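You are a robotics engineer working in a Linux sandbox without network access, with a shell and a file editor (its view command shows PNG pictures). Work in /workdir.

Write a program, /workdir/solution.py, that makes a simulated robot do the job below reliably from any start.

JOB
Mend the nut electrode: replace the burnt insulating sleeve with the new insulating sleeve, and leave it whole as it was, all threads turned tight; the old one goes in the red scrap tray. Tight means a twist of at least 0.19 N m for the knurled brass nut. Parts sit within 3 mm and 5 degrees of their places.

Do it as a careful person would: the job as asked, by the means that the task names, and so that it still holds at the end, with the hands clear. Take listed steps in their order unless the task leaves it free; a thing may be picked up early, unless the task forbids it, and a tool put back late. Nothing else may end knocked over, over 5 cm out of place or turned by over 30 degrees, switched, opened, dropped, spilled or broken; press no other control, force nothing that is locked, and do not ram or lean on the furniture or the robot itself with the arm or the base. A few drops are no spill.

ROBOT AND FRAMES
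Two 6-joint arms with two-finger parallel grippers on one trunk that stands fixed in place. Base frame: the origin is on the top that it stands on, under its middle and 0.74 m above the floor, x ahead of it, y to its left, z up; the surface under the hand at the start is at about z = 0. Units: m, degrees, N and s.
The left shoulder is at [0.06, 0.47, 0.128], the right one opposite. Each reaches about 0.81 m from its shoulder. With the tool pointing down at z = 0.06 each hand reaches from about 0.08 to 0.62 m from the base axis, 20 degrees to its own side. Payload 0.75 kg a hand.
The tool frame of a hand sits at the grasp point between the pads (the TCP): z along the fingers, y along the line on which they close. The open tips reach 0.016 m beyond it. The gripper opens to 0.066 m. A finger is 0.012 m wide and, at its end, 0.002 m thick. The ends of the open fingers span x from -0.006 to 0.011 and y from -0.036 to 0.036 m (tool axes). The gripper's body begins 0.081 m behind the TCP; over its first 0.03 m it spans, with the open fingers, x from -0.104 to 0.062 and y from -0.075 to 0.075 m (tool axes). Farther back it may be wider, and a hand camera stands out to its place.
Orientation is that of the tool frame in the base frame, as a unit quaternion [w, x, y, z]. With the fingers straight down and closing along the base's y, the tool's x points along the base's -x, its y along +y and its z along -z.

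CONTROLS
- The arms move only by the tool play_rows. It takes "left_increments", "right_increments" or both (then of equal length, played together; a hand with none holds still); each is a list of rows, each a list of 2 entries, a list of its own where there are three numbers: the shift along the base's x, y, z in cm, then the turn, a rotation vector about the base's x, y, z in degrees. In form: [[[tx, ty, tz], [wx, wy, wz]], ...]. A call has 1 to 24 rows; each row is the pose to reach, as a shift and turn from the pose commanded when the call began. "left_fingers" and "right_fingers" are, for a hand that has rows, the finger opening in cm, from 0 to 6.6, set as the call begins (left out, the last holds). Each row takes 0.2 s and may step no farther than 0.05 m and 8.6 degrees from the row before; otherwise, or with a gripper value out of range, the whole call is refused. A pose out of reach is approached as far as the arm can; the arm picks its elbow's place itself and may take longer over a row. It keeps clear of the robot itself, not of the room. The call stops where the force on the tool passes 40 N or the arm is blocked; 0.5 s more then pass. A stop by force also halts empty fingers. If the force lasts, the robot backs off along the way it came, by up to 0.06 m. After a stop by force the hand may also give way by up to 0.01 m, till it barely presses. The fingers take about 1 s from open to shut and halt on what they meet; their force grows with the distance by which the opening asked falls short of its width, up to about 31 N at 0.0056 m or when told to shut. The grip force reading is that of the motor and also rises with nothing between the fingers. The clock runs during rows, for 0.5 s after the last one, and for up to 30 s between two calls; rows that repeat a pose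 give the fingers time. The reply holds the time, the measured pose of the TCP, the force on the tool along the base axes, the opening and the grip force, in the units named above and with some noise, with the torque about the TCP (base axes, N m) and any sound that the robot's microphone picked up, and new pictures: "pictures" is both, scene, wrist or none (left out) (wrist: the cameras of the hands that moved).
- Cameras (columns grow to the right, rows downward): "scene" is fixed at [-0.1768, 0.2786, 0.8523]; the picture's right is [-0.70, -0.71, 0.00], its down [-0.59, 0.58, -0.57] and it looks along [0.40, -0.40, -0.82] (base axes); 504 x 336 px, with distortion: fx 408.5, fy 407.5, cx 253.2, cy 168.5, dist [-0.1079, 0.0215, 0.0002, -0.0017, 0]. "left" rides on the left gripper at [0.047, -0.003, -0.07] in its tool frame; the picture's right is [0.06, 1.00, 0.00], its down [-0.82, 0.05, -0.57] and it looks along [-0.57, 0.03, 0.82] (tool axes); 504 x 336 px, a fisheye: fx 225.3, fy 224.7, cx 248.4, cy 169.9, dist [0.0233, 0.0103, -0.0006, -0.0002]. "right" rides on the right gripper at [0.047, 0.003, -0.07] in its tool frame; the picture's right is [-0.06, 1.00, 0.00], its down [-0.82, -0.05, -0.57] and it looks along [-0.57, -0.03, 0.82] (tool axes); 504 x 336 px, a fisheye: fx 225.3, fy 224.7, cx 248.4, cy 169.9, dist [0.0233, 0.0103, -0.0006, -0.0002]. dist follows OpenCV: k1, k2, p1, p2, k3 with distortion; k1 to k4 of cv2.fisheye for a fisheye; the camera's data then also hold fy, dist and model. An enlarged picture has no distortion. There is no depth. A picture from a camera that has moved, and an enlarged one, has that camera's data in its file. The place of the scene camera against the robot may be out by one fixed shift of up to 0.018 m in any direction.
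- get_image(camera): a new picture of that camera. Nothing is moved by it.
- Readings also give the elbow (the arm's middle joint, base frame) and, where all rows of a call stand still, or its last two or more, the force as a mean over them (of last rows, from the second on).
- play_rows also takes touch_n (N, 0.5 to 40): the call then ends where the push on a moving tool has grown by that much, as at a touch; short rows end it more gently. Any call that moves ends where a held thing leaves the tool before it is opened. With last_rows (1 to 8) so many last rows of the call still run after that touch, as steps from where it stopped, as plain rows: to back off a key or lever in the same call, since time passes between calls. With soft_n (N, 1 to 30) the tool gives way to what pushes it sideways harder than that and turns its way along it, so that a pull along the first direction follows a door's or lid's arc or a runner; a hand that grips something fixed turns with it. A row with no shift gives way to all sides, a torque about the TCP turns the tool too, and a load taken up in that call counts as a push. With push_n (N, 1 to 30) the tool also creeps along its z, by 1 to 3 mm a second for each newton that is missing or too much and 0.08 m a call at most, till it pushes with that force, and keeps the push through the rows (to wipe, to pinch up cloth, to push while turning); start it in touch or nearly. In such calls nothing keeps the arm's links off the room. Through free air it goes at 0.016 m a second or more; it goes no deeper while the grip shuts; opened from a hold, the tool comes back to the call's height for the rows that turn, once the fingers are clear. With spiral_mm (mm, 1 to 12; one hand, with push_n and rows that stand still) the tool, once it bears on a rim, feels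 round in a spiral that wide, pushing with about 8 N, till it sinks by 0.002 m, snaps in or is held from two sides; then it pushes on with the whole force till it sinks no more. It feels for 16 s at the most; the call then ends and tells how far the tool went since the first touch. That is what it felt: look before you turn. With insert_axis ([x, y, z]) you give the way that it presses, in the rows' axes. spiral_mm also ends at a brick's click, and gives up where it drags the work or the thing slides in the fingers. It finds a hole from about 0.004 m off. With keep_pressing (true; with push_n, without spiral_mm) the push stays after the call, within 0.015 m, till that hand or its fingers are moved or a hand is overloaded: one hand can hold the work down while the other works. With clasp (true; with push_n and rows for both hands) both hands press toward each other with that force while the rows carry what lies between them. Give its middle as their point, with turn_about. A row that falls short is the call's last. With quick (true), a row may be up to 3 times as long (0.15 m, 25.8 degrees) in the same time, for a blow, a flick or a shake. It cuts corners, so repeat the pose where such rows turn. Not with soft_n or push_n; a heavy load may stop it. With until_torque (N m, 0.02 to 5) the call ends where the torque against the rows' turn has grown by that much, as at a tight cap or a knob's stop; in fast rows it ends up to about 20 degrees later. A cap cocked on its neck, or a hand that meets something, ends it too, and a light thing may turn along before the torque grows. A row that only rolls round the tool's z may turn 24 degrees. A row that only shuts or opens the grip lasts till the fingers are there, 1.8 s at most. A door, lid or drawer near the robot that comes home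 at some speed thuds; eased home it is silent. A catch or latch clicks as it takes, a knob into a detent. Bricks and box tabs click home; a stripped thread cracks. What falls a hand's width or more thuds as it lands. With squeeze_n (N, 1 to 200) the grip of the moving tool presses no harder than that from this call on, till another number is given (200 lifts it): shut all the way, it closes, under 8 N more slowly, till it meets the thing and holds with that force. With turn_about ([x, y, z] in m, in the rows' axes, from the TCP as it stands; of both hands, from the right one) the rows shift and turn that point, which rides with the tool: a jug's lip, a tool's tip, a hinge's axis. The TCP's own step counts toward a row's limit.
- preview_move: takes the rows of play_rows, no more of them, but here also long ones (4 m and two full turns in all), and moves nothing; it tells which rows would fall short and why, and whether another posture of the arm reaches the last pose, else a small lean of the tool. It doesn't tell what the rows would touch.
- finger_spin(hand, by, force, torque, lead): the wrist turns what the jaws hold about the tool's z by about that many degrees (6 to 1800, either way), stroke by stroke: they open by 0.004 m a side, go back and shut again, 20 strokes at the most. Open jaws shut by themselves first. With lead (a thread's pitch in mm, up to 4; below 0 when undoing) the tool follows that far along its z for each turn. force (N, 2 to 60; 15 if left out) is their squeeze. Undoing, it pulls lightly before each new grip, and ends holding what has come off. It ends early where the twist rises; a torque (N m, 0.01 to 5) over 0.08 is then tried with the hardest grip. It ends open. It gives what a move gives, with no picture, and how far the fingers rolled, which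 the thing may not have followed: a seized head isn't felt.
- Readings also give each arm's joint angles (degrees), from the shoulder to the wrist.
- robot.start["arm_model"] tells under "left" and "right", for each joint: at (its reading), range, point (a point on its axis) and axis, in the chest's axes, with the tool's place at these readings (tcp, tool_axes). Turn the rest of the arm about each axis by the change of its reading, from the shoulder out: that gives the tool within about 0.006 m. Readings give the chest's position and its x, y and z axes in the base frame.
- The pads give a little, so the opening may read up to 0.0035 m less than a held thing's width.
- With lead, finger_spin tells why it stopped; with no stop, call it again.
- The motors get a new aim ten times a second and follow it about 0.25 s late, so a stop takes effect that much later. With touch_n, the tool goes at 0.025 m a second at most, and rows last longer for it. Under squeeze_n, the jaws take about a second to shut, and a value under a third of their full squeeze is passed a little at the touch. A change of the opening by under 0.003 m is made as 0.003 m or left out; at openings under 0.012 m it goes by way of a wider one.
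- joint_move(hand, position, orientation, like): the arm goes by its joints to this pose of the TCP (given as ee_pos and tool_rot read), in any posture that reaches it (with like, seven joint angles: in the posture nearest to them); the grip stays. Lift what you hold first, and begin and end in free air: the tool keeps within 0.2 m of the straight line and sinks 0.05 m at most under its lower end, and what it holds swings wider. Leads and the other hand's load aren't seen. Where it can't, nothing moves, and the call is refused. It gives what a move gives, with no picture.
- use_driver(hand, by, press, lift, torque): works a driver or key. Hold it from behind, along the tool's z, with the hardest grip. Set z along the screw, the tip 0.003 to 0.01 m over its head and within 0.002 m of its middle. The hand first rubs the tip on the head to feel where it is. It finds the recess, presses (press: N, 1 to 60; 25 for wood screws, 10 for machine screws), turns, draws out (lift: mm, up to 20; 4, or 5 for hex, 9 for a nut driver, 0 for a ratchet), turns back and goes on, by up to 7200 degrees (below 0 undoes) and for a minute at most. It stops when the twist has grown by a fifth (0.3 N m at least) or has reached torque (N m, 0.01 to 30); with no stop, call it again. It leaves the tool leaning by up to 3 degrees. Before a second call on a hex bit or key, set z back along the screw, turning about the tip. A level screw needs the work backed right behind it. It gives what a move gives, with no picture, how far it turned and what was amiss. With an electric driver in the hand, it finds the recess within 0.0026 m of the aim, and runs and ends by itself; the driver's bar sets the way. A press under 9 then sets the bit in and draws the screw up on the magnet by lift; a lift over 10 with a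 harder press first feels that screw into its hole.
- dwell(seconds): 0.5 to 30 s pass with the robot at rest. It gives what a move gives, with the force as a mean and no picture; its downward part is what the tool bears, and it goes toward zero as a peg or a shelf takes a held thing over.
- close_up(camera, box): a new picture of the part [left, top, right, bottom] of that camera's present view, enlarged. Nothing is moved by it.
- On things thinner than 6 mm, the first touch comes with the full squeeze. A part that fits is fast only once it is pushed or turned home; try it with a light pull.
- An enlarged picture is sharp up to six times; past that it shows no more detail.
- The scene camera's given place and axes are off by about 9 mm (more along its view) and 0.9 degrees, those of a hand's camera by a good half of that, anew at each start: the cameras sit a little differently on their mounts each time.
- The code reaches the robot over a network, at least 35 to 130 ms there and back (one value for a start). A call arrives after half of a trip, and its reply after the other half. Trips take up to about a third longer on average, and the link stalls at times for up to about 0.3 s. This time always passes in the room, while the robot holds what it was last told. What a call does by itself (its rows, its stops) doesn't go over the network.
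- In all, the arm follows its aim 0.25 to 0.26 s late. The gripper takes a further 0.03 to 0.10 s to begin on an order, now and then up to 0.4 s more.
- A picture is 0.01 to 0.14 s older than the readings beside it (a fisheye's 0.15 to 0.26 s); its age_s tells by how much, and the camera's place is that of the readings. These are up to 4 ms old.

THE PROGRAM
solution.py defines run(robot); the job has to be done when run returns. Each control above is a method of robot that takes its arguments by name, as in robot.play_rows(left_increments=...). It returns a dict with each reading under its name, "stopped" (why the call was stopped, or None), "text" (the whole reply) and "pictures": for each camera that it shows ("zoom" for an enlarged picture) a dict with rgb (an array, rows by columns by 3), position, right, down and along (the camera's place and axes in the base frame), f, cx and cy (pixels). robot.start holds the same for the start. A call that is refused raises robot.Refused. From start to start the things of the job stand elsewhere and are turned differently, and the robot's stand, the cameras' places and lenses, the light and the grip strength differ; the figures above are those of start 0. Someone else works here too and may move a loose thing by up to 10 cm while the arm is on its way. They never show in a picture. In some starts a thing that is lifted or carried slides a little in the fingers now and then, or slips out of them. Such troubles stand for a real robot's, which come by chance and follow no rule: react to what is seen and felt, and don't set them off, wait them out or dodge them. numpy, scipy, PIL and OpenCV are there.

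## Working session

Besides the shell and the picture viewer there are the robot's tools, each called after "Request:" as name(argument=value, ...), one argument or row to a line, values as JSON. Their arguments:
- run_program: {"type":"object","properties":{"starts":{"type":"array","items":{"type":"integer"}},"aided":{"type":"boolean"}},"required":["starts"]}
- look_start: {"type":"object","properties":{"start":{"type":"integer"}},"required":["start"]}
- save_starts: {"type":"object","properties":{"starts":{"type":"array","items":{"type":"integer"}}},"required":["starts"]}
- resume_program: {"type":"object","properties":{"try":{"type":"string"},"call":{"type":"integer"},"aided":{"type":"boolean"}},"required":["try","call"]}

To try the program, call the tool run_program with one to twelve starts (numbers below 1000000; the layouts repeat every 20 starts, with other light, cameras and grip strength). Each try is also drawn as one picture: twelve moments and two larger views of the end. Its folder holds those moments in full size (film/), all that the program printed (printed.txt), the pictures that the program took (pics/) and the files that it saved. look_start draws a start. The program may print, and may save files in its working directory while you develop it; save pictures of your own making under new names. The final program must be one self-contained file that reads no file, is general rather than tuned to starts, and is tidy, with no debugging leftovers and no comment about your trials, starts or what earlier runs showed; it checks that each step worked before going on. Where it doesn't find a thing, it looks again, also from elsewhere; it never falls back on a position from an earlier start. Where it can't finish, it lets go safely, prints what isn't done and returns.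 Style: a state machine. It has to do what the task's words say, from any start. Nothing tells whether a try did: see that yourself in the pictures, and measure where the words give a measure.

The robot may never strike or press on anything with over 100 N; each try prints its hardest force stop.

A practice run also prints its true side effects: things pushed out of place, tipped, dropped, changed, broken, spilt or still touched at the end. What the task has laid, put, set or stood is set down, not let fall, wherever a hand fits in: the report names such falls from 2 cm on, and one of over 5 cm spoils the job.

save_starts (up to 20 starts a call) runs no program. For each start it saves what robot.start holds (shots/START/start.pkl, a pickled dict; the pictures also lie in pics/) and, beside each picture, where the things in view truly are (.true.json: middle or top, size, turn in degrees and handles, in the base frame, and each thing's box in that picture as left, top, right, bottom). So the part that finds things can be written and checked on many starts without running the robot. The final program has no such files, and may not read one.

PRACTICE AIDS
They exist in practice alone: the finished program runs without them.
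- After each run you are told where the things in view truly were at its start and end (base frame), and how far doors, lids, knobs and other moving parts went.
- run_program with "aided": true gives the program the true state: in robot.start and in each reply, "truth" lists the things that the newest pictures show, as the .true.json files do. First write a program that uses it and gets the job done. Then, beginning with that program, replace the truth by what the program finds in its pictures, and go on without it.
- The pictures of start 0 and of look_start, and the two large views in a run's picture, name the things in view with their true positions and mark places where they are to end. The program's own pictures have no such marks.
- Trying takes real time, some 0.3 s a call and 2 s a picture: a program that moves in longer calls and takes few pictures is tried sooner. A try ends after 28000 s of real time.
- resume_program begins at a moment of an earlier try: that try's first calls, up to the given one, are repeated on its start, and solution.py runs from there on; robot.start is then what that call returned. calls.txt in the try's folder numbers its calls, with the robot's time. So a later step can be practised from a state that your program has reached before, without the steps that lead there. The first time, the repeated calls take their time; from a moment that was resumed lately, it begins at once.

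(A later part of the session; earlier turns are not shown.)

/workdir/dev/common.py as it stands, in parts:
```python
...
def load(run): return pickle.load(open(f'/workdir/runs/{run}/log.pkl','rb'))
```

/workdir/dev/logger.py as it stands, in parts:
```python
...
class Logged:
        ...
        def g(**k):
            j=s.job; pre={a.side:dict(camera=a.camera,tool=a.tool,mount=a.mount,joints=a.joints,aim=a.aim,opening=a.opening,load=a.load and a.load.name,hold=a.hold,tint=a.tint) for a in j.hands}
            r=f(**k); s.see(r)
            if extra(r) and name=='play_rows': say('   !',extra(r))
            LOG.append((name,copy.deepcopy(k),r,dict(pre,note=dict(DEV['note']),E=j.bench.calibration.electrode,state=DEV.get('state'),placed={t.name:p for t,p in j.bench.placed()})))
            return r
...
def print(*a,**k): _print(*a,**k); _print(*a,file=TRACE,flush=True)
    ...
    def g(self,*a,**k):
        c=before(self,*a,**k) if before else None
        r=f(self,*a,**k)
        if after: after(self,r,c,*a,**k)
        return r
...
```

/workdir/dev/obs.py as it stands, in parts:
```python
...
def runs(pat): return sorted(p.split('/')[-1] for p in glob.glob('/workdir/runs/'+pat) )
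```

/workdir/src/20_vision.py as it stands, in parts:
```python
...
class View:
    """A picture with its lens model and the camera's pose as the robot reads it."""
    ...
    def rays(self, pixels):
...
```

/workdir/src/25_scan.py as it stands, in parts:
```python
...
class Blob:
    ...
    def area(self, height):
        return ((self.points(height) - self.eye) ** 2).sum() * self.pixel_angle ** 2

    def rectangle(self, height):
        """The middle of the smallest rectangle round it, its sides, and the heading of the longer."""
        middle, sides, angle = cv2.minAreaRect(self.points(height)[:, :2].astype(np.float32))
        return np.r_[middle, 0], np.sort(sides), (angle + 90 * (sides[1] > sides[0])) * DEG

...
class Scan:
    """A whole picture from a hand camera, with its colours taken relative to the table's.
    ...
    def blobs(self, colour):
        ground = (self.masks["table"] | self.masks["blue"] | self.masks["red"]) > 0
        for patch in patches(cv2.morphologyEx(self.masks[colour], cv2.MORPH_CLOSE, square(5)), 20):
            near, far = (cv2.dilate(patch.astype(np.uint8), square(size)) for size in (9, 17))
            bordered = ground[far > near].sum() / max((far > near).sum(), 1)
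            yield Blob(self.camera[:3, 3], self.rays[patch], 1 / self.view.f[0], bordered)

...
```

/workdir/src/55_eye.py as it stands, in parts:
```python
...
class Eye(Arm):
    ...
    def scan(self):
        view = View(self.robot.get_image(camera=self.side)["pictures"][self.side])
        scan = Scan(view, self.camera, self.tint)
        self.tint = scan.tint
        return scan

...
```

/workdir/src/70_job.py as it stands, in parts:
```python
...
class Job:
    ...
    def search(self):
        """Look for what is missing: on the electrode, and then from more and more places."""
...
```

```bash
cd /workdir && for r in 023_start130 023_start131 022_start121; do echo "#### $r"; awk '/== tighten/{on=1} /== pick_up/{on=0} on' runs/$r/trace.txt | sed 's/  */ /g' | cut -c1-130 | grep -v glide | tail -32; done; ls runs/023_start130; cat dev/x_torque.py
```

```text
#### 023_start130
 483 shut brass nut 43.1 hold [ 1.07 0. 18.8 ] askew -1 j [ 61. 36. 63. -3. 85. 160.]
 485 roll -3 twist 0.07 T [0.3, 0.02] z0.066 tilt 0 yaw -77.0
 486 roll -3 twist 0.14 T [0.3, 0.02] z0.066 tilt 0 yaw -80.0
 487 roll -3 twist 0.05 T [0.3, 0.02] z0.066 tilt 0 yaw -83.0
 488 roll -3 twist 0.08 T [0.3, 0.02] z0.066 tilt 0 yaw -85.0
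 515 shut brass nut 43.3 hold [-1.27 0. 19.93] askew -0 j [ 62. 36. 64. -3. 83. 161.]
 517 roll -3 twist 0.10 T [0.3, 0.02] z0.065 tilt 0 yaw -50.0
 518 roll -3 twist 0.10 T [0.3, 0.02] z0.065 tilt 0 yaw -53.0
 519 roll -3 twist 0.12 T [0.3, 0.02] z0.065 tilt 0 yaw -56.0
 520 roll -3 twist 0.11 T [0.3, 0.02] z0.065 tilt 0 yaw -59.0
 547 shut brass nut 43.3 hold [-0.09 0. 19.37] askew 0 j [ 62. 35. 66. -3. 82. 160.]
 549 roll -3 twist 0.10 T [0.3, 0.02] z0.063 tilt 0 yaw -25.0
 550 roll -3 twist 0.12 T [0.3, 0.02] z0.063 tilt 0 yaw -28.0
 551 roll -3 twist 0.08 T [0.3, 0.02] z0.063 tilt 0 yaw -31.0
 552 roll -3 twist 0.10 T [0.3, 0.02] z0.063 tilt 0 yaw -35.0
 574 shut brass nut 42.8 hold [ 0.51 0. 20.51] askew 1 j [ 62. 35. 67. -3. 81. 160.]
 576 roll -3 twist 0.14 T [0.3, 0.02] z0.062 tilt 0 yaw -2.0
 577 roll -3 twist 0.09 T [0.3, 0.02] z0.062 tilt 0 yaw -5.0
 578 roll -3 twist 0.11 T [0.3, 0.02] z0.062 tilt 0 yaw -8.0
 579 roll -3 twist 0.11 T [0.3, 0.02] z0.062 tilt 0 yaw -11.0
 602 shut brass nut 42.4 hold [ 0.5 0. 20.94] askew 1 j [ 61. 35. 67. -3. 81. 160.]
 604 roll -3 twist 0.13 T [0.3, 0.02] z0.061 tilt 0 yaw 19.0
 605 roll -3 twist 0.11 T [0.3, 0.02] z0.061 tilt 0 yaw 16.0
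 606 roll -3 twist 0.12 T [0.3, 0.02] z0.061 tilt 0 yaw 14.0
 607 roll -3 twist 0.14 T [0.3, 0.02] z0.061 tilt 0 yaw 11.0
 611 roll -18 twist 0.27 T [0.3, 0.02] z0.06 tilt 0 yaw -60.0
 612 roll -3 twist 0.29 T [0.3, 0.02] z0.06 tilt 0 yaw -63.0
 613 roll -3 twist 0.34 T [0.3, 0.02] z0.06 tilt 0 yaw -66.0
 614 roll -3 twist 0.41 T [0.3, 0.02] z0.06 tilt 0 yaw -69.0
 615 roll -3 twist 0.40 T [0.3, 0.02] z0.06 tilt 0 yaw -72.0
 621 plate left 0.95 [ 0.08 0.42 -0.18 0.12 0.08 0. ] E [305.94 12.02]
 622 see brass nut 0.83 [ 0.13 -0.09 -1.92] lean 0.2 at [306.07 11.93 61.08] T [0.3, 0.02] z0.06 tilt 0 yaw -72.0
#### 023_start131
 492 shut brass nut 42.9 hold [ 0.57 0. 21.32] askew 0 j [ 61. 33. 69. 3. 78. 160.]
 494 roll -3 twist 0.10 T [0.3, 0.02] z0.066 tilt 0 yaw -82.0
 495 roll -3 twist 0.10 T [0.3, 0.02] z0.066 tilt 0 yaw -85.0
 496 roll -3 twist 0.12 T [0.3, 0.02] z0.066 tilt 0 yaw -88.0
 497 roll -3 twist 0.09 T [0.3, 0.02] z0.066 tilt 0 yaw -91.0
 524 shut brass nut 43.3 hold [ 0.05 0. 21.7 ] askew -0 j [ 61. 33. 68. 3. 78. 160.]
 526 roll -3 twist 0.07 T [0.3, 0.02] z0.065 tilt 0 yaw -55.0
 527 roll -3 twist 0.07 T [0.3, 0.02] z0.065 tilt 0 yaw -59.0
 528 roll -3 twist 0.09 T [0.3, 0.02] z0.065 tilt 0 yaw -62.0
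 529 roll -3 twist 0.06 T [0.3, 0.02] z0.065 tilt 0 yaw -64.0
 553 shut brass nut 43.3 hold [-0.92 0. 22.12] askew 1 j [ 61. 33. 70. 3. 77. 160.]
 555 roll -3 twist 0.09 T [0.3, 0.02] z0.063 tilt 0 yaw -30.0
 556 roll -3 twist 0.08 T [0.3, 0.02] z0.063 tilt 0 yaw -34.0
 557 roll -3 twist 0.07 T [0.3, 0.02] z0.063 tilt 0 yaw -37.0
 558 roll -3 twist 0.10 T [0.3, 0.02] z0.063 tilt 0 yaw -39.0
 583 shut brass nut 42.6 hold [ 1.82 0. 19.7 ] askew -0 j [ 61. 33. 70. 3. 77. 160.]
 585 roll -3 twist 0.08 T [0.3, 0.02] z0.062 tilt 0 yaw -7.0
 586 roll -3 twist 0.11 T [0.3, 0.02] z0.062 tilt 0 yaw -10.0
 587 roll -3 twist 0.10 T [0.3, 0.02] z0.062 tilt 0 yaw -13.0
 588 roll -3 twist 0.09 T [0.3, 0.02] z0.062 tilt 0 yaw -16.0
 611 shut brass nut 42.2 hold [-0.01 0. 21.58] askew -0 j [ 61. 34. 68. 3. 78. 160.]
 613 roll -3 twist 0.11 T [0.3, 0.02] z0.061 tilt 0 yaw 16.0
 614 roll -3 twist 0.10 T [0.3, 0.02] z0.061 tilt 0 yaw 13.0
 615 roll -3 twist 0.15 T [0.3, 0.02] z0.061 tilt 0 yaw 10.0
 616 roll -3 twist 0.12 T [0.3, 0.02] z0.061 tilt 0 yaw 7.0
 620 roll -18 twist 0.25 T [0.3, 0.02] z0.06 tilt 0 yaw -64.0
 621 roll -3 twist 0.29 T [0.3, 0.02] z0.06 tilt 0 yaw -67.0
 622 roll -3 twist 0.34 T [0.3, 0.02] z0.06 tilt 0 yaw -70.0
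 623 roll -3 twist 0.35 T [0.3, 0.02] z0.06 tilt 0 yaw -72.0
 624 roll -3 twist 0.42 T [0.3, 0.02] z0.06 tilt 0 yaw -75.0
 630 plate left 0.93 [-0.16 0.44 -0.52 0.14 -0. -0.01] E [300.94 18.56]
 631 see brass nut 0.82 [ 0.15 -0.32 -2.49] lean 0.2 at [301.09 18.24 60.51] T [0.3, 0.02] z0.06 tilt 0 yaw -75.0
#### 022_start121
 464 see brass nut 0.88 [ 0.56 0.22 3.06 -0.27 0.07] at [290.79 -30. 66.06] T [0.3, -0.03] z0.066 tilt 0 yaw -86.0
 472 shut brass nut 43.2 hold [ 0.6 0. 20.94] j [ 61.21 29.33 74.26 2.87 72.79 -160.07]
 474 roll -3 twist 0.09 T [0.3, -0.03] z0.066 tilt 0 yaw -88.0
 475 roll -3 twist 0.12 T [0.3, -0.03] z0.066 tilt 0 yaw -92.0
 476 roll -3 twist 0.14 T [0.3, -0.03] z0.066 tilt 0 yaw -94.0
 477 roll -3 twist 0.12 T [0.3, -0.03] z0.066 tilt 0 yaw -98.0
 500 shut brass nut 42.0 hold [ 0.17 0. 20.53] j [ 61.27 29.89 73.66 2.66 73.32 -159.84]
 502 roll -3 twist 0.09 T [0.3, -0.03] z0.065 tilt 0 yaw -65.0
 503 roll -3 twist 0.13 T [0.3, -0.03] z0.065 tilt 0 yaw -68.0
 504 roll -3 twist 0.07 T [0.3, -0.03] z0.065 tilt 0 yaw -71.0
 505 roll -3 twist 0.14 T [0.3, -0.03] z0.065 tilt 0 yaw -74.0
 529 shut brass nut 42.2 hold [-0.06 0. 21.39] j [ 61.23 30.37 72.96 2.68 74.08 -159.72]
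 531 roll -3 twist 0.09 T [0.3, -0.03] z0.063 tilt 0 yaw -41.0
 532 roll -3 twist 0.10 T [0.3, -0.03] z0.063 tilt 0 yaw -44.0
 533 roll -3 twist 0.09 T [0.3, -0.03] z0.063 tilt 0 yaw -47.0
 534 roll -3 twist 0.12 T [0.3, -0.03] z0.063 tilt 0 yaw -49.0
 558 shut brass nut 42.4 hold [ 0.01 0. 20.1 ] j [ 61.16 30.19 73.79 2.9 73.03 -159.8 ]
 560 roll -3 twist 0.05 T [0.3, -0.03] z0.062 tilt 0 yaw -13.0
 561 roll -3 twist 0.10 T [0.3, -0.03] z0.062 tilt 0 yaw -15.0
 562 roll -3 twist 0.06 T [0.3, -0.03] z0.062 tilt 0 yaw -18.0
 563 roll -3 twist 0.07 T [0.3, -0.03] z0.062 tilt 0 yaw -20.0
 587 shut brass nut 43.0 hold [ 0.28 0. 22.56] j [ 61.18 29.23 75.23 2.88 71.47 -159.99]
 589 roll -3 twist 0.07 T [0.3, -0.03] z0.061 tilt 0 yaw 16.0
 590 roll -3 twist 0.08 T [0.3, -0.03] z0.061 tilt 0 yaw 13.0
 591 roll -3 twist 0.00 T [0.3, -0.03] z0.061 tilt 0 yaw 10.0
 592 roll -3 twist 0.11 T [0.3, -0.03] z0.061 tilt 0 yaw 8.0
 597 roll -18 twist 0.34 T [0.3, -0.03] z0.06 tilt 0 yaw -77.0
 598 roll -3 twist 0.40 T [0.3, -0.03] z0.06 tilt 0 yaw -80.0
 599 roll -3 twist 0.37 T [0.3, -0.03] z0.06 tilt 0 yaw -83.0
 600 roll -3 twist 0.39 T [0.3, -0.03] z0.06 tilt 0 yaw -86.0
 606 plate right 1.00 [ 0.02 -0.2 0.31 0.14 0.25 0.18] E [290.23 -30.23]
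 607 see brass nut 0.83 [ 0.25 0.1 -2.83 -0.2 0.07] at [290.48 -30.14 60.17] T [0.3, -0.03] z0.06 tilt 0 yaw -86.0
calls.txt
film
film.png
log.pkl
pics
printed.txt
snap.pkl
solution.py
trace.txt
def experiment(j):
    bench,nut=j.bench,j.bench.nut; hand=j.hand_for(bench.axis())
    hand.travel(pointing_down(bench.axis(0.115), hand.outward(bench.axis())), fingers=0.06)
    hand.measure_plate()
    j.turn_to(0,nut.seat); hand.shut_on(nut,frame(bench.axis(nut.seat)))
    def go(a,n):
        for _ in range(n):
            hand.roll(a*DEG); say('        rolled %.1f j6 %.1f open %.1f off'%(hand.rolled/DEG,hand.joints[5]*hand.chain.handed/DEG,hand.opening*1000),(carry(hand.tool,TIPS)-bench.axis())*1000)
            if flat_distance(carry(hand.tool,TIPS),bench.axis())>0.008: return
    go(3,16); go(-3,26); hand.let_go(); j.turn_to(0,nut.seat); hand.shut_on(nut,frame(bench.axis(nut.seat))); go(3,14)
```

```bash
cd /workdir && cat runs/023_start130/printed.txt | tail -30; grep -n "== unscrew" -A14 runs/023_start130/trace.txt | sed 's/  */ /g' | cut -c1-150; grep -n "== unscrew" -A14 runs/023_start131/trace.txt | sed 's/  */ /g' | cut -c1-150
```

```text
The electrode is mended.
real time 595
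39: 83 == unscrew brass nut t=124
40- 87 plate left 0.96 [ 0.18 -0.62 -0.25 -0.15 -0. -0.04] E [305.55 11.88]
41- 88 see brass nut 0.85 [ 0.04 0.14 -1.8 ] lean 0.3 at [305.59 12.01 61.2 ] T [0.3, 0.02] z0.06 tilt 0 yaw -90.0
42- 96 glide True 7 miss [ 0.24 0.65 -0.43] push 2.0
43- 97 shut brass nut 42.6 hold [ 0.02 0. 20.77] askew -0 j [ 61. 36. 64. -3. 84. -160.]
44- 98 roll 20 twist -0.23 T [0.3, 0.02] z0.06 tilt 0 yaw -71.0
45- 99 roll 300 twist -0.13 T [0.3, 0.02] z0.062 tilt 0 yaw -130.0
46- 107 shut brass nut 43.3 hold [-0.13 0. 19.88] askew -1 j [ 61. 36. 64. -3. 84. -160.]
47- 108 roll 20 twist -0.12 T [0.3, 0.02] z0.062 tilt 0 yaw -111.0
48- 109 roll 300 twist -0.08 T [0.3, 0.02] z0.063 tilt 0 yaw -171.0
49- 110 glide False 1 miss [ 0.13 0.07 -6.76] push -16.1
50- 115 shut brass nut 42.8 hold [ 0.07 0. 21.68] askew 0 j [ 62. 35. 65. -3. 83. -160.]
51- 116 roll 20 twist -0.10 T [0.3, 0.02] z0.063 tilt 0 yaw -151.0
52- 117 roll 300 twist -0.14 T [0.3, 0.02] z0.064 tilt 0 yaw 145.0
53- 118 glide False 1 miss [ 0.82 -0.76 -6.74] push -9.9
39: 82 == unscrew brass nut t=120
40- 86 plate left 0.93 [-0.05 -0.4 0.13 0.31 -0.21 -0.14] E [300.71 17.69]
41- 87 see brass nut 0.84 [ 0.24 0.15 -2.02] lean 0.3 at [300.96 17.85 60.98] T [0.3, 0.02] z0.06 tilt 0 yaw -90.0
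42- 98 glide True 10 miss [ 0.18 -0.46 -2.61] push -0.7
43- 101 shut brass nut 42.2 hold [-0.24 0. 20.91] askew -0 j [ 61. 33. 69. 3. 77. -161.]
44- 102 roll 20 twist -0.23 T [0.3, 0.02] z0.06 tilt 0 yaw -71.0
45- 103 roll 300 twist -0.04 T [0.3, 0.02] z0.062 tilt 0 yaw -130.0
46- 112 shut brass nut 43.3 hold [ 0.49 0. 20.75] askew 0 j [ 61. 32. 70. 3. 76. -160.]
47- 113 roll 20 twist -0.05 T [0.3, 0.02] z0.062 tilt 0 yaw -111.0
48- 114 roll 300 twist -0.10 T [0.3, 0.02] z0.063 tilt 0 yaw -170.0
49- 115 glide False 1 miss [ 0.58 0.3 -6.5 ] push -12.0
50- 122 shut brass nut 42.9 hold [ 0.23 0. 19.31] askew 0 j [ 61. 33. 69. 3. 77. -160.]
51- 123 roll 20 twist -0.08 T [0.3, 0.02] z0.063 tilt 0 yaw -151.0
52- 124 roll 300 twist -0.07 T [0.3, 0.02] z0.064 tilt 0 yaw 143.0
53- 125 glide False 1 miss [ 0.57 -0.39 -6.59] push -13.7
```

```bash
cd /workdir && grep -l "rolled" runs/*/trace.txt; f=$(grep -l "rolled" runs/*/trace.txt | head -1); sed 's/  */ /g' $f | cut -c1-140 | paste - - | sed 's/T \[[^]]*\]//; s/tilt 0//' | cut -c1-170 | head -80
```

```text
runs/020_start14/trace.txt
 84 plate right 0.99 [ 0.19 0.17 0.04 0.02 -0.12 0.03] E [298.62 -32.67]	 93 glide True 8 miss [-0.86 -0.72 -1.77] push 1.8
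 99 shut brass nut 43.0 hold [ 0.65 0. 20.6 ] j [61.86 32.43 71.22 0.22 75.7 -1. ]	 100 roll 3 twist -0.25  z0.06  yaw -90.0
 100 rolled 4.2 j6 3.4 open 43.0 off [-0.08 1.49 64.17]	 101 roll 3 twist -0.07  z0.06  yaw -90.0
 101 rolled 7.2 j6 6.8 open 42.3 off [-0.23 0.81 64.11]	 102 roll 3 twist -0.27  z0.06  yaw -90.0
 102 rolled 10.2 j6 9.2 open 42.1 off [-0.11 1.12 64.2 ]	 103 roll 3 twist -0.41  z0.06  yaw -89.0
 103 rolled 13.2 j6 12.0 open 42.1 off [ 0.02 1.65 64.19]	 104 roll 3 twist -0.44  z0.06  yaw -86.0
 104 rolled 16.2 j6 15.3 open 42.1 off [-0.08 1.75 64.19]	 105 roll 3 twist -0.41  z0.06  yaw -83.0
 105 rolled 19.2 j6 17.9 open 42.1 off [-0.08 1.75 64.19]	 106 roll 3 twist -0.37  z0.06  yaw -80.0
 106 rolled 22.2 j6 21.3 open 42.1 off [-0.19 1.75 64.19]	 107 roll 3 twist -0.34  z0.06  yaw -77.0
 107 rolled 25.2 j6 24.0 open 42.1 off [-0.19 1.76 64.19]	 108 roll 3 twist -0.31  z0.06  yaw -74.0
 108 rolled 28.2 j6 27.3 open 42.1 off [-0.28 1.73 64.19]	 109 roll 3 twist -0.23  z0.06  yaw -71.0
 109 rolled 31.2 j6 30.4 open 42.1 off [-0.37 1.72 64.19]	 110 roll 3 twist -0.18  z0.06  yaw -67.0
 110 rolled 34.2 j6 33.8 open 42.1 off [-0.38 1.7 64.2 ]	 111 roll 3 twist -0.13  z0.06  yaw -64.0
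 111 rolled 37.2 j6 36.9 open 42.1 off [-0.48 1.7 64.2 ]	 112 roll 3 twist -0.09  z0.06  yaw -61.0
 112 rolled 40.2 j6 40.0 open 42.1 off [-0.48 1.7 64.3 ]	 113 roll 3 twist -0.11  z0.06  yaw -58.0
 113 rolled 43.2 j6 43.0 open 42.1 off [-0.48 1.8 64.3 ]	 114 roll 3 twist -0.11  z0.06  yaw -55.0
 114 rolled 46.2 j6 45.8 open 42.1 off [-0.58 1.81 64.3 ]	 115 roll 3 twist -0.11  z0.06  yaw -52.0
 115 rolled 49.2 j6 48.8 open 42.1 off [-0.58 1.81 64.3 ]	 116 roll -3 twist 0.10  z0.06  yaw -54.0
 116 rolled 46.2 j6 47.0 open 42.1 off [-0.58 1.81 64.3 ]	 117 roll -3 twist 0.13  z0.06  yaw -57.0
 117 rolled 43.2 j6 44.2 open 42.1 off [-0.51 1.82 64.3 ]	 118 roll -3 twist 0.13  z0.06  yaw -60.0
 118 rolled 40.2 j6 41.1 open 42.1 off [-0.4 1.83 64.2 ]	 119 roll -3 twist 0.12  z0.06  yaw -63.0
 119 rolled 37.2 j6 37.9 open 42.1 off [-0.39 1.84 64.19]	 120 roll -3 twist 0.18  z0.06  yaw -66.0
 120 rolled 34.2 j6 35.3 open 42.1 off [-0.3 1.83 64.2 ]	 121 roll -3 twist 0.23  z0.06  yaw -69.0
 121 rolled 31.2 j6 32.0 open 42.1 off [-0.3 1.93 64.19]	 122 roll -3 twist 0.27  z0.06  yaw -72.0
 122 rolled 28.2 j6 29.2 open 42.1 off [-0.2 1.93 64.19]	 123 roll -3 twist 0.29  z0.06  yaw -75.0
 123 rolled 25.2 j6 26.5 open 42.1 off [-0.21 1.96 64.19]	 124 roll -3 twist 0.29  z0.06  yaw -78.0
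 124 rolled 22.2 j6 22.9 open 42.1 off [-0.09 1.95 64.19]	 125 roll -3 twist 0.41  z0.06  yaw -81.0
 125 rolled 19.2 j6 20.3 open 42.1 off [-0.01 1.95 64.09]	 126 roll -3 twist 0.42  z0.06  yaw -84.0
 126 rolled 16.2 j6 17.4 open 42.1 off [-0. 1.93 64.1 ]	 127 roll -3 twist 0.41  z0.06  yaw -87.0
 127 rolled 13.2 j6 14.2 open 42.1 off [ 0. 1.82 64.2 ]	 128 roll -3 twist 0.41  z0.06  yaw -89.0
 128 rolled 10.2 j6 11.5 open 42.1 off [ 0.11 1.81 64.2 ]	 129 roll -3 twist 0.78  z0.06  yaw -90.0
 129 rolled 7.2 j6 9.1 open 42.1 off [ 0.38 2.34 64.08]	 130 roll -3 twist 0.72  z0.06  yaw -90.0
 130 rolled 4.2 j6 5.7 open 42.6 off [ 0.15 1.37 64.1 ]	 131 roll -3 twist 0.78  z0.06  yaw -90.0
 131 rolled 1.2 j6 2.9 open 42.8 off [-0.19 0.61 64.23]	 132 roll -3 twist 0.69  z0.06  yaw -90.0
 132 rolled -1.8 j6 -0.3 open 43.0 off [-0.63 -0.37 63.96]	 133 roll -3 twist 0.75  z0.06  yaw -90.0
 133 rolled -4.8 j6 -3.2 open 43.0 off [-1.37 -1.54 63.79]	 134 roll -3 twist 0.45  z0.06  yaw -90.0
 134 rolled -7.8 j6 -6.6 open 42.6 off [-2.47 -2.48 63.83]	 135 roll -3 twist 0.54  z0.06  yaw -90.0
 135 rolled -10.8 j6 -9.5 open 42.1 off [-3.33 -2.92 64.06]	 136 roll -3 twist 0.13  z0.06  yaw -90.0
 136 rolled -13.8 j6 -13.4 open 42.1 off [-3.64 -2.71 64.06]	 137 roll -3 twist 0.16  z0.06  yaw -90.0
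 137 rolled -16.8 j6 -16.4 open 42.1 off [-3.1 -1.95 63.93]	 138 roll -3 twist 0.24  z0.06  yaw -90.0
 138 rolled -19.8 j6 -19.5 open 42.1 off [-2.4 -1.41 63.8 ]	 139 roll -3 twist 0.55  z0.06  yaw -90.0
 139 rolled -22.8 j6 -21.9 open 42.1 off [-1.44 -0.69 64.07]	 140 roll -3 twist 0.60  z0.06  yaw -90.0
 140 rolled -25.8 j6 -24.6 open 42.3 off [-0.86 -0.05 63.84]	 141 roll -3 twist 0.63  z0.06  yaw -90.0
 141 rolled -28.8 j6 -27.2 open 42.6 off [-1.29 -0.37 63.86]	 147 shut brass nut 43.0 hold [-0.4 0. 20.44] j [62.11 32. 71.98 -0.42 75.1 0.31]
 148 roll 3 twist -0.10  z0.06  yaw -90.0	 148 rolled 2.9 j6 2.3 open 42.6 off [-0.63 -0.72 64.06]
 149 roll 3 twist -0.14  z0.06  yaw -90.0	 149 rolled 5.9 j6 5.2 open 42.1 off [-1.01 -1.71 64.05]
 150 roll 3 twist -0.24  z0.06  yaw -90.0	 150 rolled 8.9 j6 7.9 open 42.1 off [-1.02 -2.14 64.06]
 151 roll 3 twist -0.40  z0.06  yaw -90.0	 151 rolled 11.9 j6 11.0 open 42.1 off [-0.8 -1.16 64.13]
 152 roll 3 twist -0.42  z0.06  yaw -88.0	 152 rolled 14.9 j6 13.9 open 42.1 off [-0.72 -1.27 64.13]
 153 roll 3 twist -0.42  z0.06  yaw -85.0	 153 rolled 17.9 j6 16.9 open 42.1 off [-0.64 -1.35 64.23]
 154 roll 3 twist -0.35  z0.06  yaw -82.0	 154 rolled 20.9 j6 20.1 open 42.1 off [-0.52 -1.43 64.22]
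 155 roll 3 twist -0.36  z0.06  yaw -79.0	 155 rolled 23.9 j6 23.1 open 42.1 off [-0.4 -1.49 64.41]
 156 roll 3 twist -0.30  z0.06  yaw -76.0	 156 rolled 26.9 j6 26.0 open 42.1 off [-0.29 -1.44 64.49]
 157 roll 3 twist -0.28  z0.06  yaw -73.0	 157 rolled 29.9 j6 29.2 open 42.1 off [-0.21 -1.52 64.48]
 158 roll 3 twist -0.25  z0.06  yaw -70.0	 158 rolled 32.9 j6 32.0 open 42.1 off [-0.1 -1.52 64.48]
 159 roll 3 twist -0.17  z0.06  yaw -67.0	 159 rolled 35.9 j6 35.0 open 42.1 off [ 0.02 -1.52 64.58]
 160 roll 3 twist -0.18  z0.06  yaw -64.0	 160 rolled 38.9 j6 38.1 open 42.1 off [ 0.11 -1.52 64.58]
 161 roll 3 twist -0.15  z0.06  yaw -61.0	 161 rolled 41.9 j6 41.3 open 42.1 off [ 0.22 -1.63 64.58]
real time 91	
```

```bash
cd /workdir && python3 - <<'E'
import pickle,glob,re
for f in sorted(glob.glob('runs/021_*/trace.txt')+glob.glob('runs/019_*/trace.txt')):
    L=open(f).read().split('\n')
    idx=[i for i,l in enumerate(L) if '== tighten' in l]
    if not idx: continue
    out=[]
    for l in L[idx[0]:]:
        m=re.search(r'roll (-?\d+) twist (-?[\d.]+) T.* z([\d.]+) .*yaw (-?[\d.]+)',l)
        if m and float(m[3])<0.0605: out.append('%s:%s'%(m[4][:-2],m[2]))
    print(f.split('/')[1],' '.join(out[-16:]))
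E
```

```text
019_start0 
019_start3 
019_start5 
019_start9 
021_start121 
021_start122 
021_start124 
021_start126 
021_start127 
021_start128 
021_start132 
021_start133 
021_start137 
```

```bash
cd /workdir && cat dev/common.py | head -70; cat dev/obs.py; grep -h "found scrap tray" runs/023_*/trace.txt | sed 's/  */ /g'
```

```text
import glob,pickle,sys
for _f in sorted(glob.glob('/workdir/src/*.py')): exec(compile(open(_f).read(),_f,'exec'))
np.set_printoptions(precision=3, suppress=True, linewidth=170)
def draw(view,items,scale=2,others=()):
    im=cv2.resize(view.rgb[:,:,::-1],None,fx=scale,fy=scale,interpolation=cv2.INTER_CUBIC)
    for i,(shapes,pose) in enumerate(items):
        _,px,n,_=visible_edges(view,shapes,pose,[x for j,x in enumerate(items) if j!=i]+list(others),gap=4)
        for p in (px+0.5)*scale-0.5: cv2.circle(im,(int(p[0]*16),int(p[1]*16)),12,[(0,255,0),(255,0,255),(0,0,255),(255,255,0),(255,0,0)][i%5],-1,cv2.LINE_AA,4)
    return im
def grid(ims,cols,out='/tmp/a.png',size=None):
    if size: ims=[cv2.resize(i,None,fx=size/max(i.shape[:2]),fy=size/max(i.shape[:2]),interpolation=cv2.INTER_AREA) for i in ims]
    H=max(i.shape[0] for i in ims); W=max(i.shape[1] for i in ims)
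    ims=[cv2.copyMakeBorder(i,0,H-i.shape[0],0,W-i.shape[1],0) for i in ims]
    while len(ims)%cols: ims.append(ims[0]*0)
    cv2.imwrite(out,np.vstack([np.hstack(ims[i:i+cols]) for i in range(0,len(ims),cols)]))
def calibrate(build,P,free,obs,iters=(5,4,3,2.5,2,2),sig=1.0):
    """obs: list of dict(view, pose, trust, others, [key]); joint fit of shape parameters and poses"""
    P=dict(P); P0=dict(P)
    for reach in iters:
        n=len(free); H=np.eye(n)/sig**2; g=np.array([(P0[k]-P[k])/sig**2 for k in free]); keep=[]; rs=[]
        for o in obs:
            v=o['view']; b=(lambda Q:build(Q,o)); oth=o.get('others',[])
            pts,px,nr,seen=visible_edges(v,b(P),o['pose'],oth)
            off,st=edge_offsets(v,px,nr,reach)
            J=pixel_jacobian(v,pts,nr,o['pose'][:3,3])
            sp=max(5*np.linalg.norm(o['pose'][:3,3])/v.f[0],0.5*MM); eye=inverse(o['pose'])[:3,3]
            S=[]
            for k in free:
                for e in (1e-5,-1e-5):
                    Q=dict(P); Q[k]+=e
                    q=np.vstack([s.outline(eye,sp)[0] for s in b(Q)])
                    if len(q)==len(seen): break
                S.append(((v.project(carry(o['pose'],q[seen]))-px)*nr).sum(1)/e)
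            S=np.array(S).T
            w=st**2/(st**2+0.04**2)/(1+(off/(0.35*reach))**2)**2/(0.5*reach)**2
            A=J.T*w@J+o['trust']; B=J.T*w@S; a=J.T*w@off+o['trust']@step_between(o['pose'],o.setdefault('guess',o['pose']))
            Ai=np.linalg.inv(A); H+=S.T*w@S-B.T@Ai@B; g+=S.T*w@off-B.T@Ai@a; keep.append((Ai,B,a))
            rs.append(np.mean((np.abs(off)<1.2)&(st>0.015))); o['support']=rs[-1]
        d=np.linalg.solve(H,g)
        for k,x in zip(free,d): P[k]+=x
        for o,(Ai,B,a) in zip(obs,keep): o['pose']=nudged(o['pose'],Ai@(a-B@d))
        print('reach',reach,'support %.3f min %.3f'%(np.mean(rs),min(rs)))
    sd=np.sqrt(np.diag(np.linalg.inv(H)))
    print({k:(round(float(P[k]),2),round(float(s),2)) for k,s in zip(free,sd)})
    return P
def plot(series,title='',size=(400,300),line=False):
    im=np.full((size[1],size[0],3),255,np.uint8); A=np.vstack([np.c_[x,y] for x,y in series]); lo,hi=A.min(0),A.max(0); d=(hi-lo)*0.05+1e-9; lo=lo-d; hi=hi+d
    P=lambda x,y:(int(40+(x-lo[0])/(hi[0]-lo[0])*(size[0]-45)),int(size[1]-18-(y-lo[1])/(hi[1]-lo[1])*(size[1]-35)))
    for k in (0,1):
        s=10**np.floor(np.log10((hi[k]-lo[k])/2)); s*=[1,2,5][int((hi[k]-lo[k])/s>7)+int((hi[k]-lo[k])/s>14)]
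        for t in np.arange(np.ceil(lo[k]/s)*s,hi[k],s):
            a,b=(P(t,lo[1]),P(t,hi[1])) if k==0 else (P(lo[0],t),P(hi[0],t)); cv2.line(im,a,b,(215,215,215)); cv2.putText(im,'%g'%round(t,6),(a[0]-10,a[1]+13) if k==0 else (2,a[1]+4),0,0.38,(0,0,0))
    for i,(x,y) in enumerate(series):
        col=[(200,0,0),(0,0,220),(0,150,0),(0,150,200),(200,0,200),(100,100,100)][i%6]; pts=[P(a,b) for a,b in zip(x,y)]
        for p in pts: cv2.circle(im,p,2,col,-1)
        if line: cv2.polylines(im,[np.array(pts)],False,col)
    cv2.putText(im,title,(45,13),0,0.45,(0,0,0)); return im
def load(run): return pickle.load(open(f'/workdir/runs/{run}/log.pkl','rb'))
exec(open('/workdir/dev/common.py').read())
TRUE={'burnt sleeve':'burnt insulating sleeve','new sleeve':'new insulating sleeve','guide pin':'black guide pin','copper head':'copper head','brass nut':'knurled brass nut','spatter ring':'white spatter ring','pin holder':'pin holder','scrap tray':'red scrap tray'}
B=Bench(); TH={t.name:t for t in B.things}
def looks(runs,name):
    for run in runs:
        L=load(run); T={}
        for i,(n,k,r,pre) in enumerate(L):
            for t in r.get('truth',[]): T[t['name']]=t
            if n=='close_up' and pre['note'].get('look')==name:
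                s=k['camera']; h=pre[s]; back=inverse(h['camera']); tool=inverse(h['mount'])
                others=[(TH[m].shapes,back@p) for m,p in pre['placed'].items() if m not in(name,'scrap tray')]+[(finger_shapes(h['opening']),tool),(BASE,back@pre['E'])]
                if h['load'] not in (None,name): others.append((TH[h['load']].shapes,tool@h['hold']))
                yield dict(run=run,i=i,view=View(r['pictures']['zoom']),guess0=pre['note']['guess'],back=back,others=others,held=h['load']==name,truth=T.get(TRUE[name]),state=pre['state'],h=h,E=pre['E'])
def runs(pat): return sorted(p.split('/')[-1] for p in glob.glob('/workdir/runs/'+pat) )
 20 found scrap tray [ 222.77 -186.66 0. ] was False T [0.216, -0.177] z0.0 tilt 0 yaw -52.0
 24 found scrap tray [ 223.39 -183.94 0. ] was [ 222.77 -186.66] T [0.216, -0.177] z0.0 tilt 0 yaw -52.0
 26 found scrap tray [ 222.65 -188.28 0. ] was [ 223.39 -183.94] T [0.216, -0.177] z0.0 tilt 0 yaw -52.0
 40 found scrap tray [ 218.51 -184.34 0. ] was [ 222.65 -188.28] T [0.216, -0.177] z0.0 tilt 0 yaw -52.0
 42 found scrap tray [ 215.38 -181.2 0. ] was [ 218.51 -184.34] T [0.216, -0.177] z0.0 tilt 0 yaw -52.0
 44 found scrap tray [ 213.44 -182.62 0. ] was [ 215.38 -181.2 ] T [0.216, -0.177] z0.0 tilt 0 yaw -52.0
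 669 found scrap tray [ 220.1 -184.53 0. ] was False T [0.216, -0.177] z0.0 tilt 0 yaw -52.0
 20 found scrap tray [ 144.6 -169.19 0. ] was False T [0.135, -0.162] z0.0 tilt 0 yaw -122.0
 24 found scrap tray [ 146.85 -156.36 0. ] was [ 144.6 -169.19] T [0.135, -0.162] z0.0 tilt 0 yaw -122.0
 26 found scrap tray [ 145.09 -166.67 0. ] was [ 146.85 -156.36] T [0.135, -0.162] z0.0 tilt 0 yaw -122.0
 40 found scrap tray [ 135.53 -166.31 0. ] was [ 145.09 -166.67] T [0.135, -0.162] z0.0 tilt 0 yaw -122.0
 42 found scrap tray [ 133.75 -163.76 0. ] was [ 135.53 -166.31] T [0.135, -0.162] z0.0 tilt 0 yaw -122.0
 44 found scrap tray [ 140.81 -152.55 0. ] was [ 133.75 -163.76] T [0.135, -0.162] z0.0 tilt 0 yaw -122.0
 214 found scrap tray [ 147.62 -164.8 0. ] was [ 140.81 -152.55] T [0.135, -0.162] z0.0 tilt 0 yaw -122.0
 252 found scrap tray [ 154.76 -131.94 0. ] was [ 147.62 -164.8 ] T [0.135, -0.162] z0.0 tilt 0 yaw -122.0
 254 found scrap tray [ 156.04 -130.31 0. ] was [ 154.76 -131.94] T [0.135, -0.162] z0.0 tilt 0 yaw -122.0
 683 found scrap tray [ 135.74 -164.72 0. ] was False T [0.135, -0.162] z0.0 tilt 0 yaw -121.0
```

View /workdir/runs/023_start131/film.png

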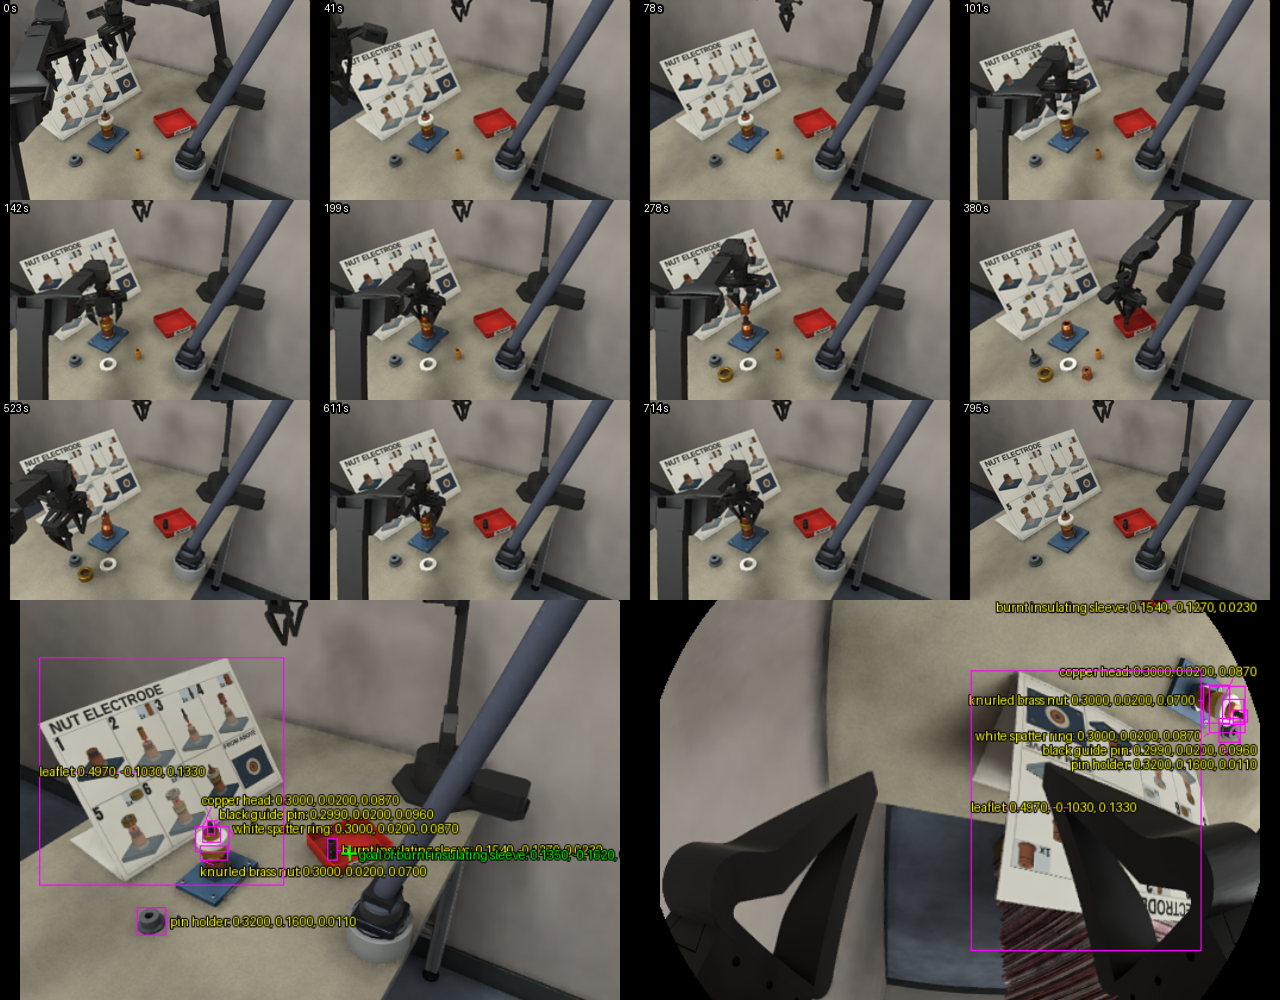

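```bash
cd /workdir && cat > dev/t5.py <<'E'
exec(open('/workdir/dev/obs.py').read())
rows=[]
for run in runs('021_*')+runs('023_*'):
    L=load(run); T={}
    for i,(n,k,r,pre) in enumerate(L):
        for t in r.get('truth',[]): T[t['name']]=t
        if n=='get_image' and k['camera']!='scene' and 'red scrap tray' in T:
            h=pre[k['camera']]; scan=Scan(View(r['pictures'][k['camera']]),h['camera'],h.get('tint'))
            for blob in scan.blobs('red'):
                m,s,a=blob.rectangle(0.015)
                if s[1]>0.07 and blob.bordered>0.3:
                    t=np.array(T['red scrap tray']['centre'][:2])
                    rows.append((run,i,k['camera'][0],h['camera'][2,3],blob.rays[:,2].max(),*(s*1000),blob.bordered,blob.area(0.015)*1e4,*((m[:2]-t)*1000),np.linalg.norm(m[:2]-t)*1000))
rows.sort(key=lambda r:r[4])
for r in rows: 
    if r[-1]>9 or r[4]>-0.62 or r[5]<105: print('%s %d %s z%.2f ray %.2f sides %.0f %.0f bord %.2f area %.0f err %.0f %.0f  %.0f'%r)
A=np.array([r[3:] for r in rows]); g=A[:,-1]<9; print(len(rows),g.sum(),np.percentile(A[g],[0,5,50,95,100],axis=0))
print(T['red scrap tray'])
E
python3 dev/t5.py
```

```text
021_start127 38 r z0.39 ray -0.98 sides 27 114 bord 1.00 area 32 err 15 45  47
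021_start127 31 r z0.39 ray -0.97 sides 65 115 bord 1.00 area 79 err 6 70  70
021_start121 38 r z0.38 ray -0.96 sides 115 138 bord 1.00 area 160 err -11 -5  12
021_start121 31 r z0.38 ray -0.95 sides 114 136 bord 1.00 area 163 err -14 23  27
021_start134 31 r z0.39 ray -0.95 sides 113 136 bord 0.99 area 159 err 3 10  11
021_start130 31 r z0.38 ray -0.94 sides 116 136 bord 1.00 area 162 err -22 10  24
021_start128 31 r z0.39 ray -0.94 sides 115 136 bord 1.00 area 164 err -19 -5  19
023_start130 33 r z0.38 ray -0.94 sides 116 136 bord 1.00 area 162 err -21 10  23
021_start122 38 r z0.38 ray -0.93 sides 72 142 bord 1.00 area 70 err 6 42  42
021_start131 109 r z0.39 ray -0.92 sides 72 147 bord 1.00 area 93 err 26 -16  30
021_start122 31 r z0.39 ray -0.92 sides 72 146 bord 1.00 area 71 err -8 50  50
023_start131 33 r z0.39 ray -0.91 sides 120 143 bord 1.00 area 176 err -43 3  43
021_start131 31 r z0.39 ray -0.91 sides 120 141 bord 1.00 area 177 err -42 3  42
021_start132 31 r z0.39 ray -0.91 sides 116 136 bord 1.00 area 159 err 1 -13  13
021_start126 42 r z0.39 ray -0.90 sides 116 138 bord 1.00 area 132 err -12 3  12
021_start133 31 r z0.39 ray -0.89 sides 119 137 bord 1.00 area 168 err -16 24  28
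021_start126 40 r z0.39 ray -0.88 sides 117 137 bord 0.99 area 155 err -10 3  10
021_start121 42 r z0.38 ray -0.85 sides 118 138 bord 1.00 area 131 err -16 -1  16
021_start121 40 r z0.38 ray -0.83 sides 117 137 bord 1.00 area 147 err -13 -0  13
021_start126 272 r z0.16 ray -0.83 sides 96 180 bord 0.61 area 123 err -1 3  3
021_start127 270 r z0.15 ray -0.82 sides 101 122 bord 0.49 area 98 err -5 9  11
021_start128 282 r z0.16 ray -0.81 sides 103 123 bord 0.47 area 99 err -4 -17  18
021_start131 42 r z0.40 ray -0.80 sides 108 123 bord 1.00 area 120 err 4 12  12
023_start131 44 r z0.39 ray -0.80 sides 111 123 bord 1.00 area 124 err 6 9  11
021_start127 40 r z0.38 ray -0.80 sides 121 137 bord 0.82 area 146 err -14 -5  15
021_start137 31 r z0.39 ray -0.79 sides 123 135 bord 1.00 area 156 err -4 -16  17
021_start137 274 r z0.15 ray -0.78 sides 98 174 bord 0.41 area 111 err 1 -0  1
021_start133 42 r z0.39 ray -0.77 sides 72 140 bord 1.00 area 82 err 23 32  39
021_start124 271 r z0.14 ray -0.77 sides 104 163 bord 0.51 area 109 err 4 2  5
021_start131 82 l z0.40 ray -0.76 sides 37 109 bord 0.82 area 28 err 54 -4  54
021_start121 282 r z0.14 ray -0.74 sides 96 176 bord 0.52 area 104 err -15 -6  16
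021_start131 119 r z0.39 ray -0.73 sides 33 99 bord 0.99 area 24 err 51 37  63
021_start133 11 l z0.39 ray -0.67 sides 28 87 bord 0.59 area 14 err 40 3  40
023_start130 13 l z0.39 ray -0.66 sides 111 138 bord 0.93 area 109 err 11 58  59
021_start130 11 l z0.39 ray -0.66 sides 111 138 bord 0.93 area 109 err 10 57  58
021_start133 18 l z0.39 ray -0.65 sides 40 122 bord 0.58 area 26 err 47 1  47
021_start128 11 l z0.39 ray -0.65 sides 88 163 bord 0.64 area 79 err 25 17  30
021_start131 79 l z0.40 ray -0.64 sides 86 172 bord 0.61 area 72 err 32 9  33
021_start131 67 l z0.39 ray -0.64 sides 53 130 bord 0.59 area 35 err 45 -3  46
021_start134 11 l z0.38 ray -0.63 sides 111 147 bord 0.73 area 114 err 4 21  21
021_start131 18 l z0.40 ray -0.63 sides 92 178 bord 0.64 area 86 err 33 -4  33
023_start131 20 l z0.40 ray -0.62 sides 117 156 bord 0.66 area 98 err 10 -7  12
021_start128 18 l z0.39 ray -0.62 sides 96 177 bord 0.66 area 92 err 29 -9  30
021_start131 70 l z0.40 ray -0.62 sides 87 179 bord 0.62 area 79 err 27 -13  30
023_start131 13 l z0.40 ray -0.61 sides 86 180 bord 0.63 area 81 err 28 -22  36
021_start131 11 l z0.40 ray -0.61 sides 89 181 bord 0.64 area 84 err 28 -23  36
021_start121 18 l z0.39 ray -0.61 sides 114 157 bord 0.93 area 122 err 0 -1  1
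021_start134 18 l z0.38 ray -0.61 sides 113 157 bord 0.70 area 120 err -3 -8  9
021_start130 18 l z0.39 ray -0.60 sides 124 154 bord 0.87 area 127 err 9 -9  13
023_start130 20 l z0.38 ray -0.59 sides 124 155 bord 0.86 area 127 err 7 -10  12
021_start132 11 l z0.38 ray -0.59 sides 120 147 bord 0.95 area 110 err 40 19  44
021_start132 18 l z0.39 ray -0.58 sides 116 158 bord 0.97 area 118 err -21 -13  25
021_start132 303 l z0.38 ray -0.58 sides 114 158 bord 0.96 area 118 err 3 -3  4
021_start126 18 l z0.39 ray -0.57 sides 113 159 bord 1.00 area 114 err 6 8  11
021_start127 18 l z0.39 ray -0.57 sides 33 98 bord 0.60 area 17 err 45 8  46
021_start122 11 l z0.39 ray -0.57 sides 48 158 bord 0.55 area 43 err 45 5  45
021_start124 18 l z0.40 ray -0.57 sides 119 159 bord 0.89 area 121 err 3 -4  5
021_start126 11 l z0.39 ray -0.57 sides 113 158 bord 0.94 area 115 err -31 9  33
021_start121 11 l z0.39 ray -0.57 sides 119 176 bord 1.00 area 135 err 5 -49  49
021_start124 11 l z0.40 ray -0.57 sides 118 163 bord 0.90 area 122 err 0 -11  11
021_start122 18 l z0.38 ray -0.57 sides 20 106 bord 0.49 area 11 err 36 -23  43
023_start131 24 l z0.39 ray -0.55 sides 113 160 bord 1.00 area 112 err 12 6  13
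021_start131 22 l z0.40 ray -0.55 sides 112 161 bord 1.00 area 113 err 6 -1  6
021_start128 22 l z0.39 ray -0.55 sides 114 163 bord 0.91 area 114 err 5 -7  9
021_start127 11 l z0.39 ray -0.55 sides 63 160 bord 0.62 area 44 err 53 2  53
021_start131 73 l z0.40 ray -0.54 sides 115 165 bord 1.00 area 115 err -5 -8  9
023_start131 26 l z0.40 ray -0.54 sides 116 163 bord 1.00 area 142 err 10 -5  11
021_start137 11 l z0.39 ray -0.54 sides 116 164 bord 0.99 area 110 err -3 7  7
021_start131 24 l z0.40 ray -0.54 sides 116 163 bord 1.00 area 143 err 6 -4  7
021_start133 22 l z0.39 ray -0.54 sides 112 161 bord 0.85 area 106 err -6 -2  6
023_start130 24 l z0.39 ray -0.54 sides 135 149 bord 0.73 area 106 err 7 -7  10
021_start130 22 l z0.38 ray -0.54 sides 135 147 bord 0.73 area 104 err 9 -4  10
021_start128 24 l z0.39 ray -0.54 sides 116 166 bord 0.70 area 142 err 5 -14  15
021_start121 22 l z0.39 ray -0.54 sides 116 164 bord 0.84 area 115 err -4 -4  6
021_start137 18 l z0.39 ray -0.53 sides 119 161 bord 1.00 area 111 err 12 5  14
021_start133 24 l z0.39 ray -0.53 sides 113 163 bord 0.85 area 138 err -5 -4  6
021_start132 24 l z0.38 ray -0.53 sides 36 144 bord 0.44 area 26 err -64 5  65
021_start121 24 l z0.40 ray -0.53 sides 113 166 bord 0.66 area 115 err -4 -7  8
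021_start131 76 l z0.39 ray -0.53 sides 117 167 bord 1.00 area 146 err -4 -13  14
021_start134 22 l z0.38 ray -0.53 sides 115 164 bord 0.87 area 113 err -5 -8  10
021_start132 22 l z0.38 ray -0.53 sides 113 164 bord 0.78 area 112 err -24 -11  26
021_start134 24 l z0.38 ray -0.53 sides 116 167 bord 0.69 area 127 err -5 -13  14
023_start130 26 l z0.39 ray -0.53 sides 134 154 bord 0.83 area 141 err 7 -11  13
021_start126 24 l z0.39 ray -0.53 sides 42 120 bord 0.58 area 27 err -42 26  49
021_start130 24 l z0.39 ray -0.52 sides 135 157 bord 0.81 area 139 err 10 -16  19
021_start124 22 l z0.39 ray -0.52 sides 93 169 bord 0.47 area 89 err -8 -4  9
021_start124 24 l z0.40 ray -0.51 sides 98 170 bord 0.48 area 117 err -4 -8  9
021_start126 22 l z0.39 ray -0.51 sides 120 164 bord 0.79 area 114 err 5 1  5
021_start122 22 l z0.39 ray -0.48 sides 129 164 bord 0.80 area 112 err -17 -5  18
021_start127 24 l z0.40 ray -0.47 sides 116 179 bord 0.61 area 136 err -12 -11  16
021_start137 298 l z0.39 ray -0.47 sides 102 172 bord 0.65 area 108 err -7 -3  7
021_start127 22 l z0.39 ray -0.47 sides 113 180 bord 0.71 area 108 err -13 -9  16
021_start122 24 l z0.38 ray -0.46 sides 134 176 bord 0.82 area 151 err -21 -13  25
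023_start131 319 l z0.16 ray -0.40 sides 103 170 bord 0.33 area 67 err 31 -7  32
023_start130 309 l z0.15 ray -0.40 sides 90 133 bord 0.57 area 40 err -20 38  43
023_start131 635 l z0.16 ray -0.40 sides 88 109 bord 0.43 area 38 err 23 34  41
023_start130 429 l z0.15 ray -0.40 sides 130 170 bord 0.49 area 97 err 1 -16  16
023_start131 214 l z0.18 ray -0.40 sides 133 143 bord 0.40 area 67 err 13 -3  13
023_start131 254 l z0.19 ray -0.40 sides 97 120 bord 0.46 area 57 err 21 32  38
023_start131 252 l z0.20 ray -0.40 sides 102 121 bord 0.47 area 60 err 20 30  36
146 64 [[  0.142  -0.958  93.404 124.454   0.408  73.284  -8.028  -8.278   0.73 ]
 [  0.152  -0.949 102.247 132.713   0.437 103.792  -6.346  -6.723   1.473]
 [  0.389  -0.804 115.617 137.081   0.96  138.934  -0.645  -2.804   4.823]
 [  0.396  -0.533 124.519 168.268   1.    164.084   5.906   5.323   8.667]
 [  0.397  -0.469 125.452 180.406   1.    168.843   7.487   8.751   8.856]]
{'name': 'red scrap tray', 'centre': [0.135, -0.162, 0.015], 'size': [0.13, 0.11, 0.03], 'yaw': -121.0, 'tilt': 0, 'foot_top_z': [0.0, 0.03]}
```

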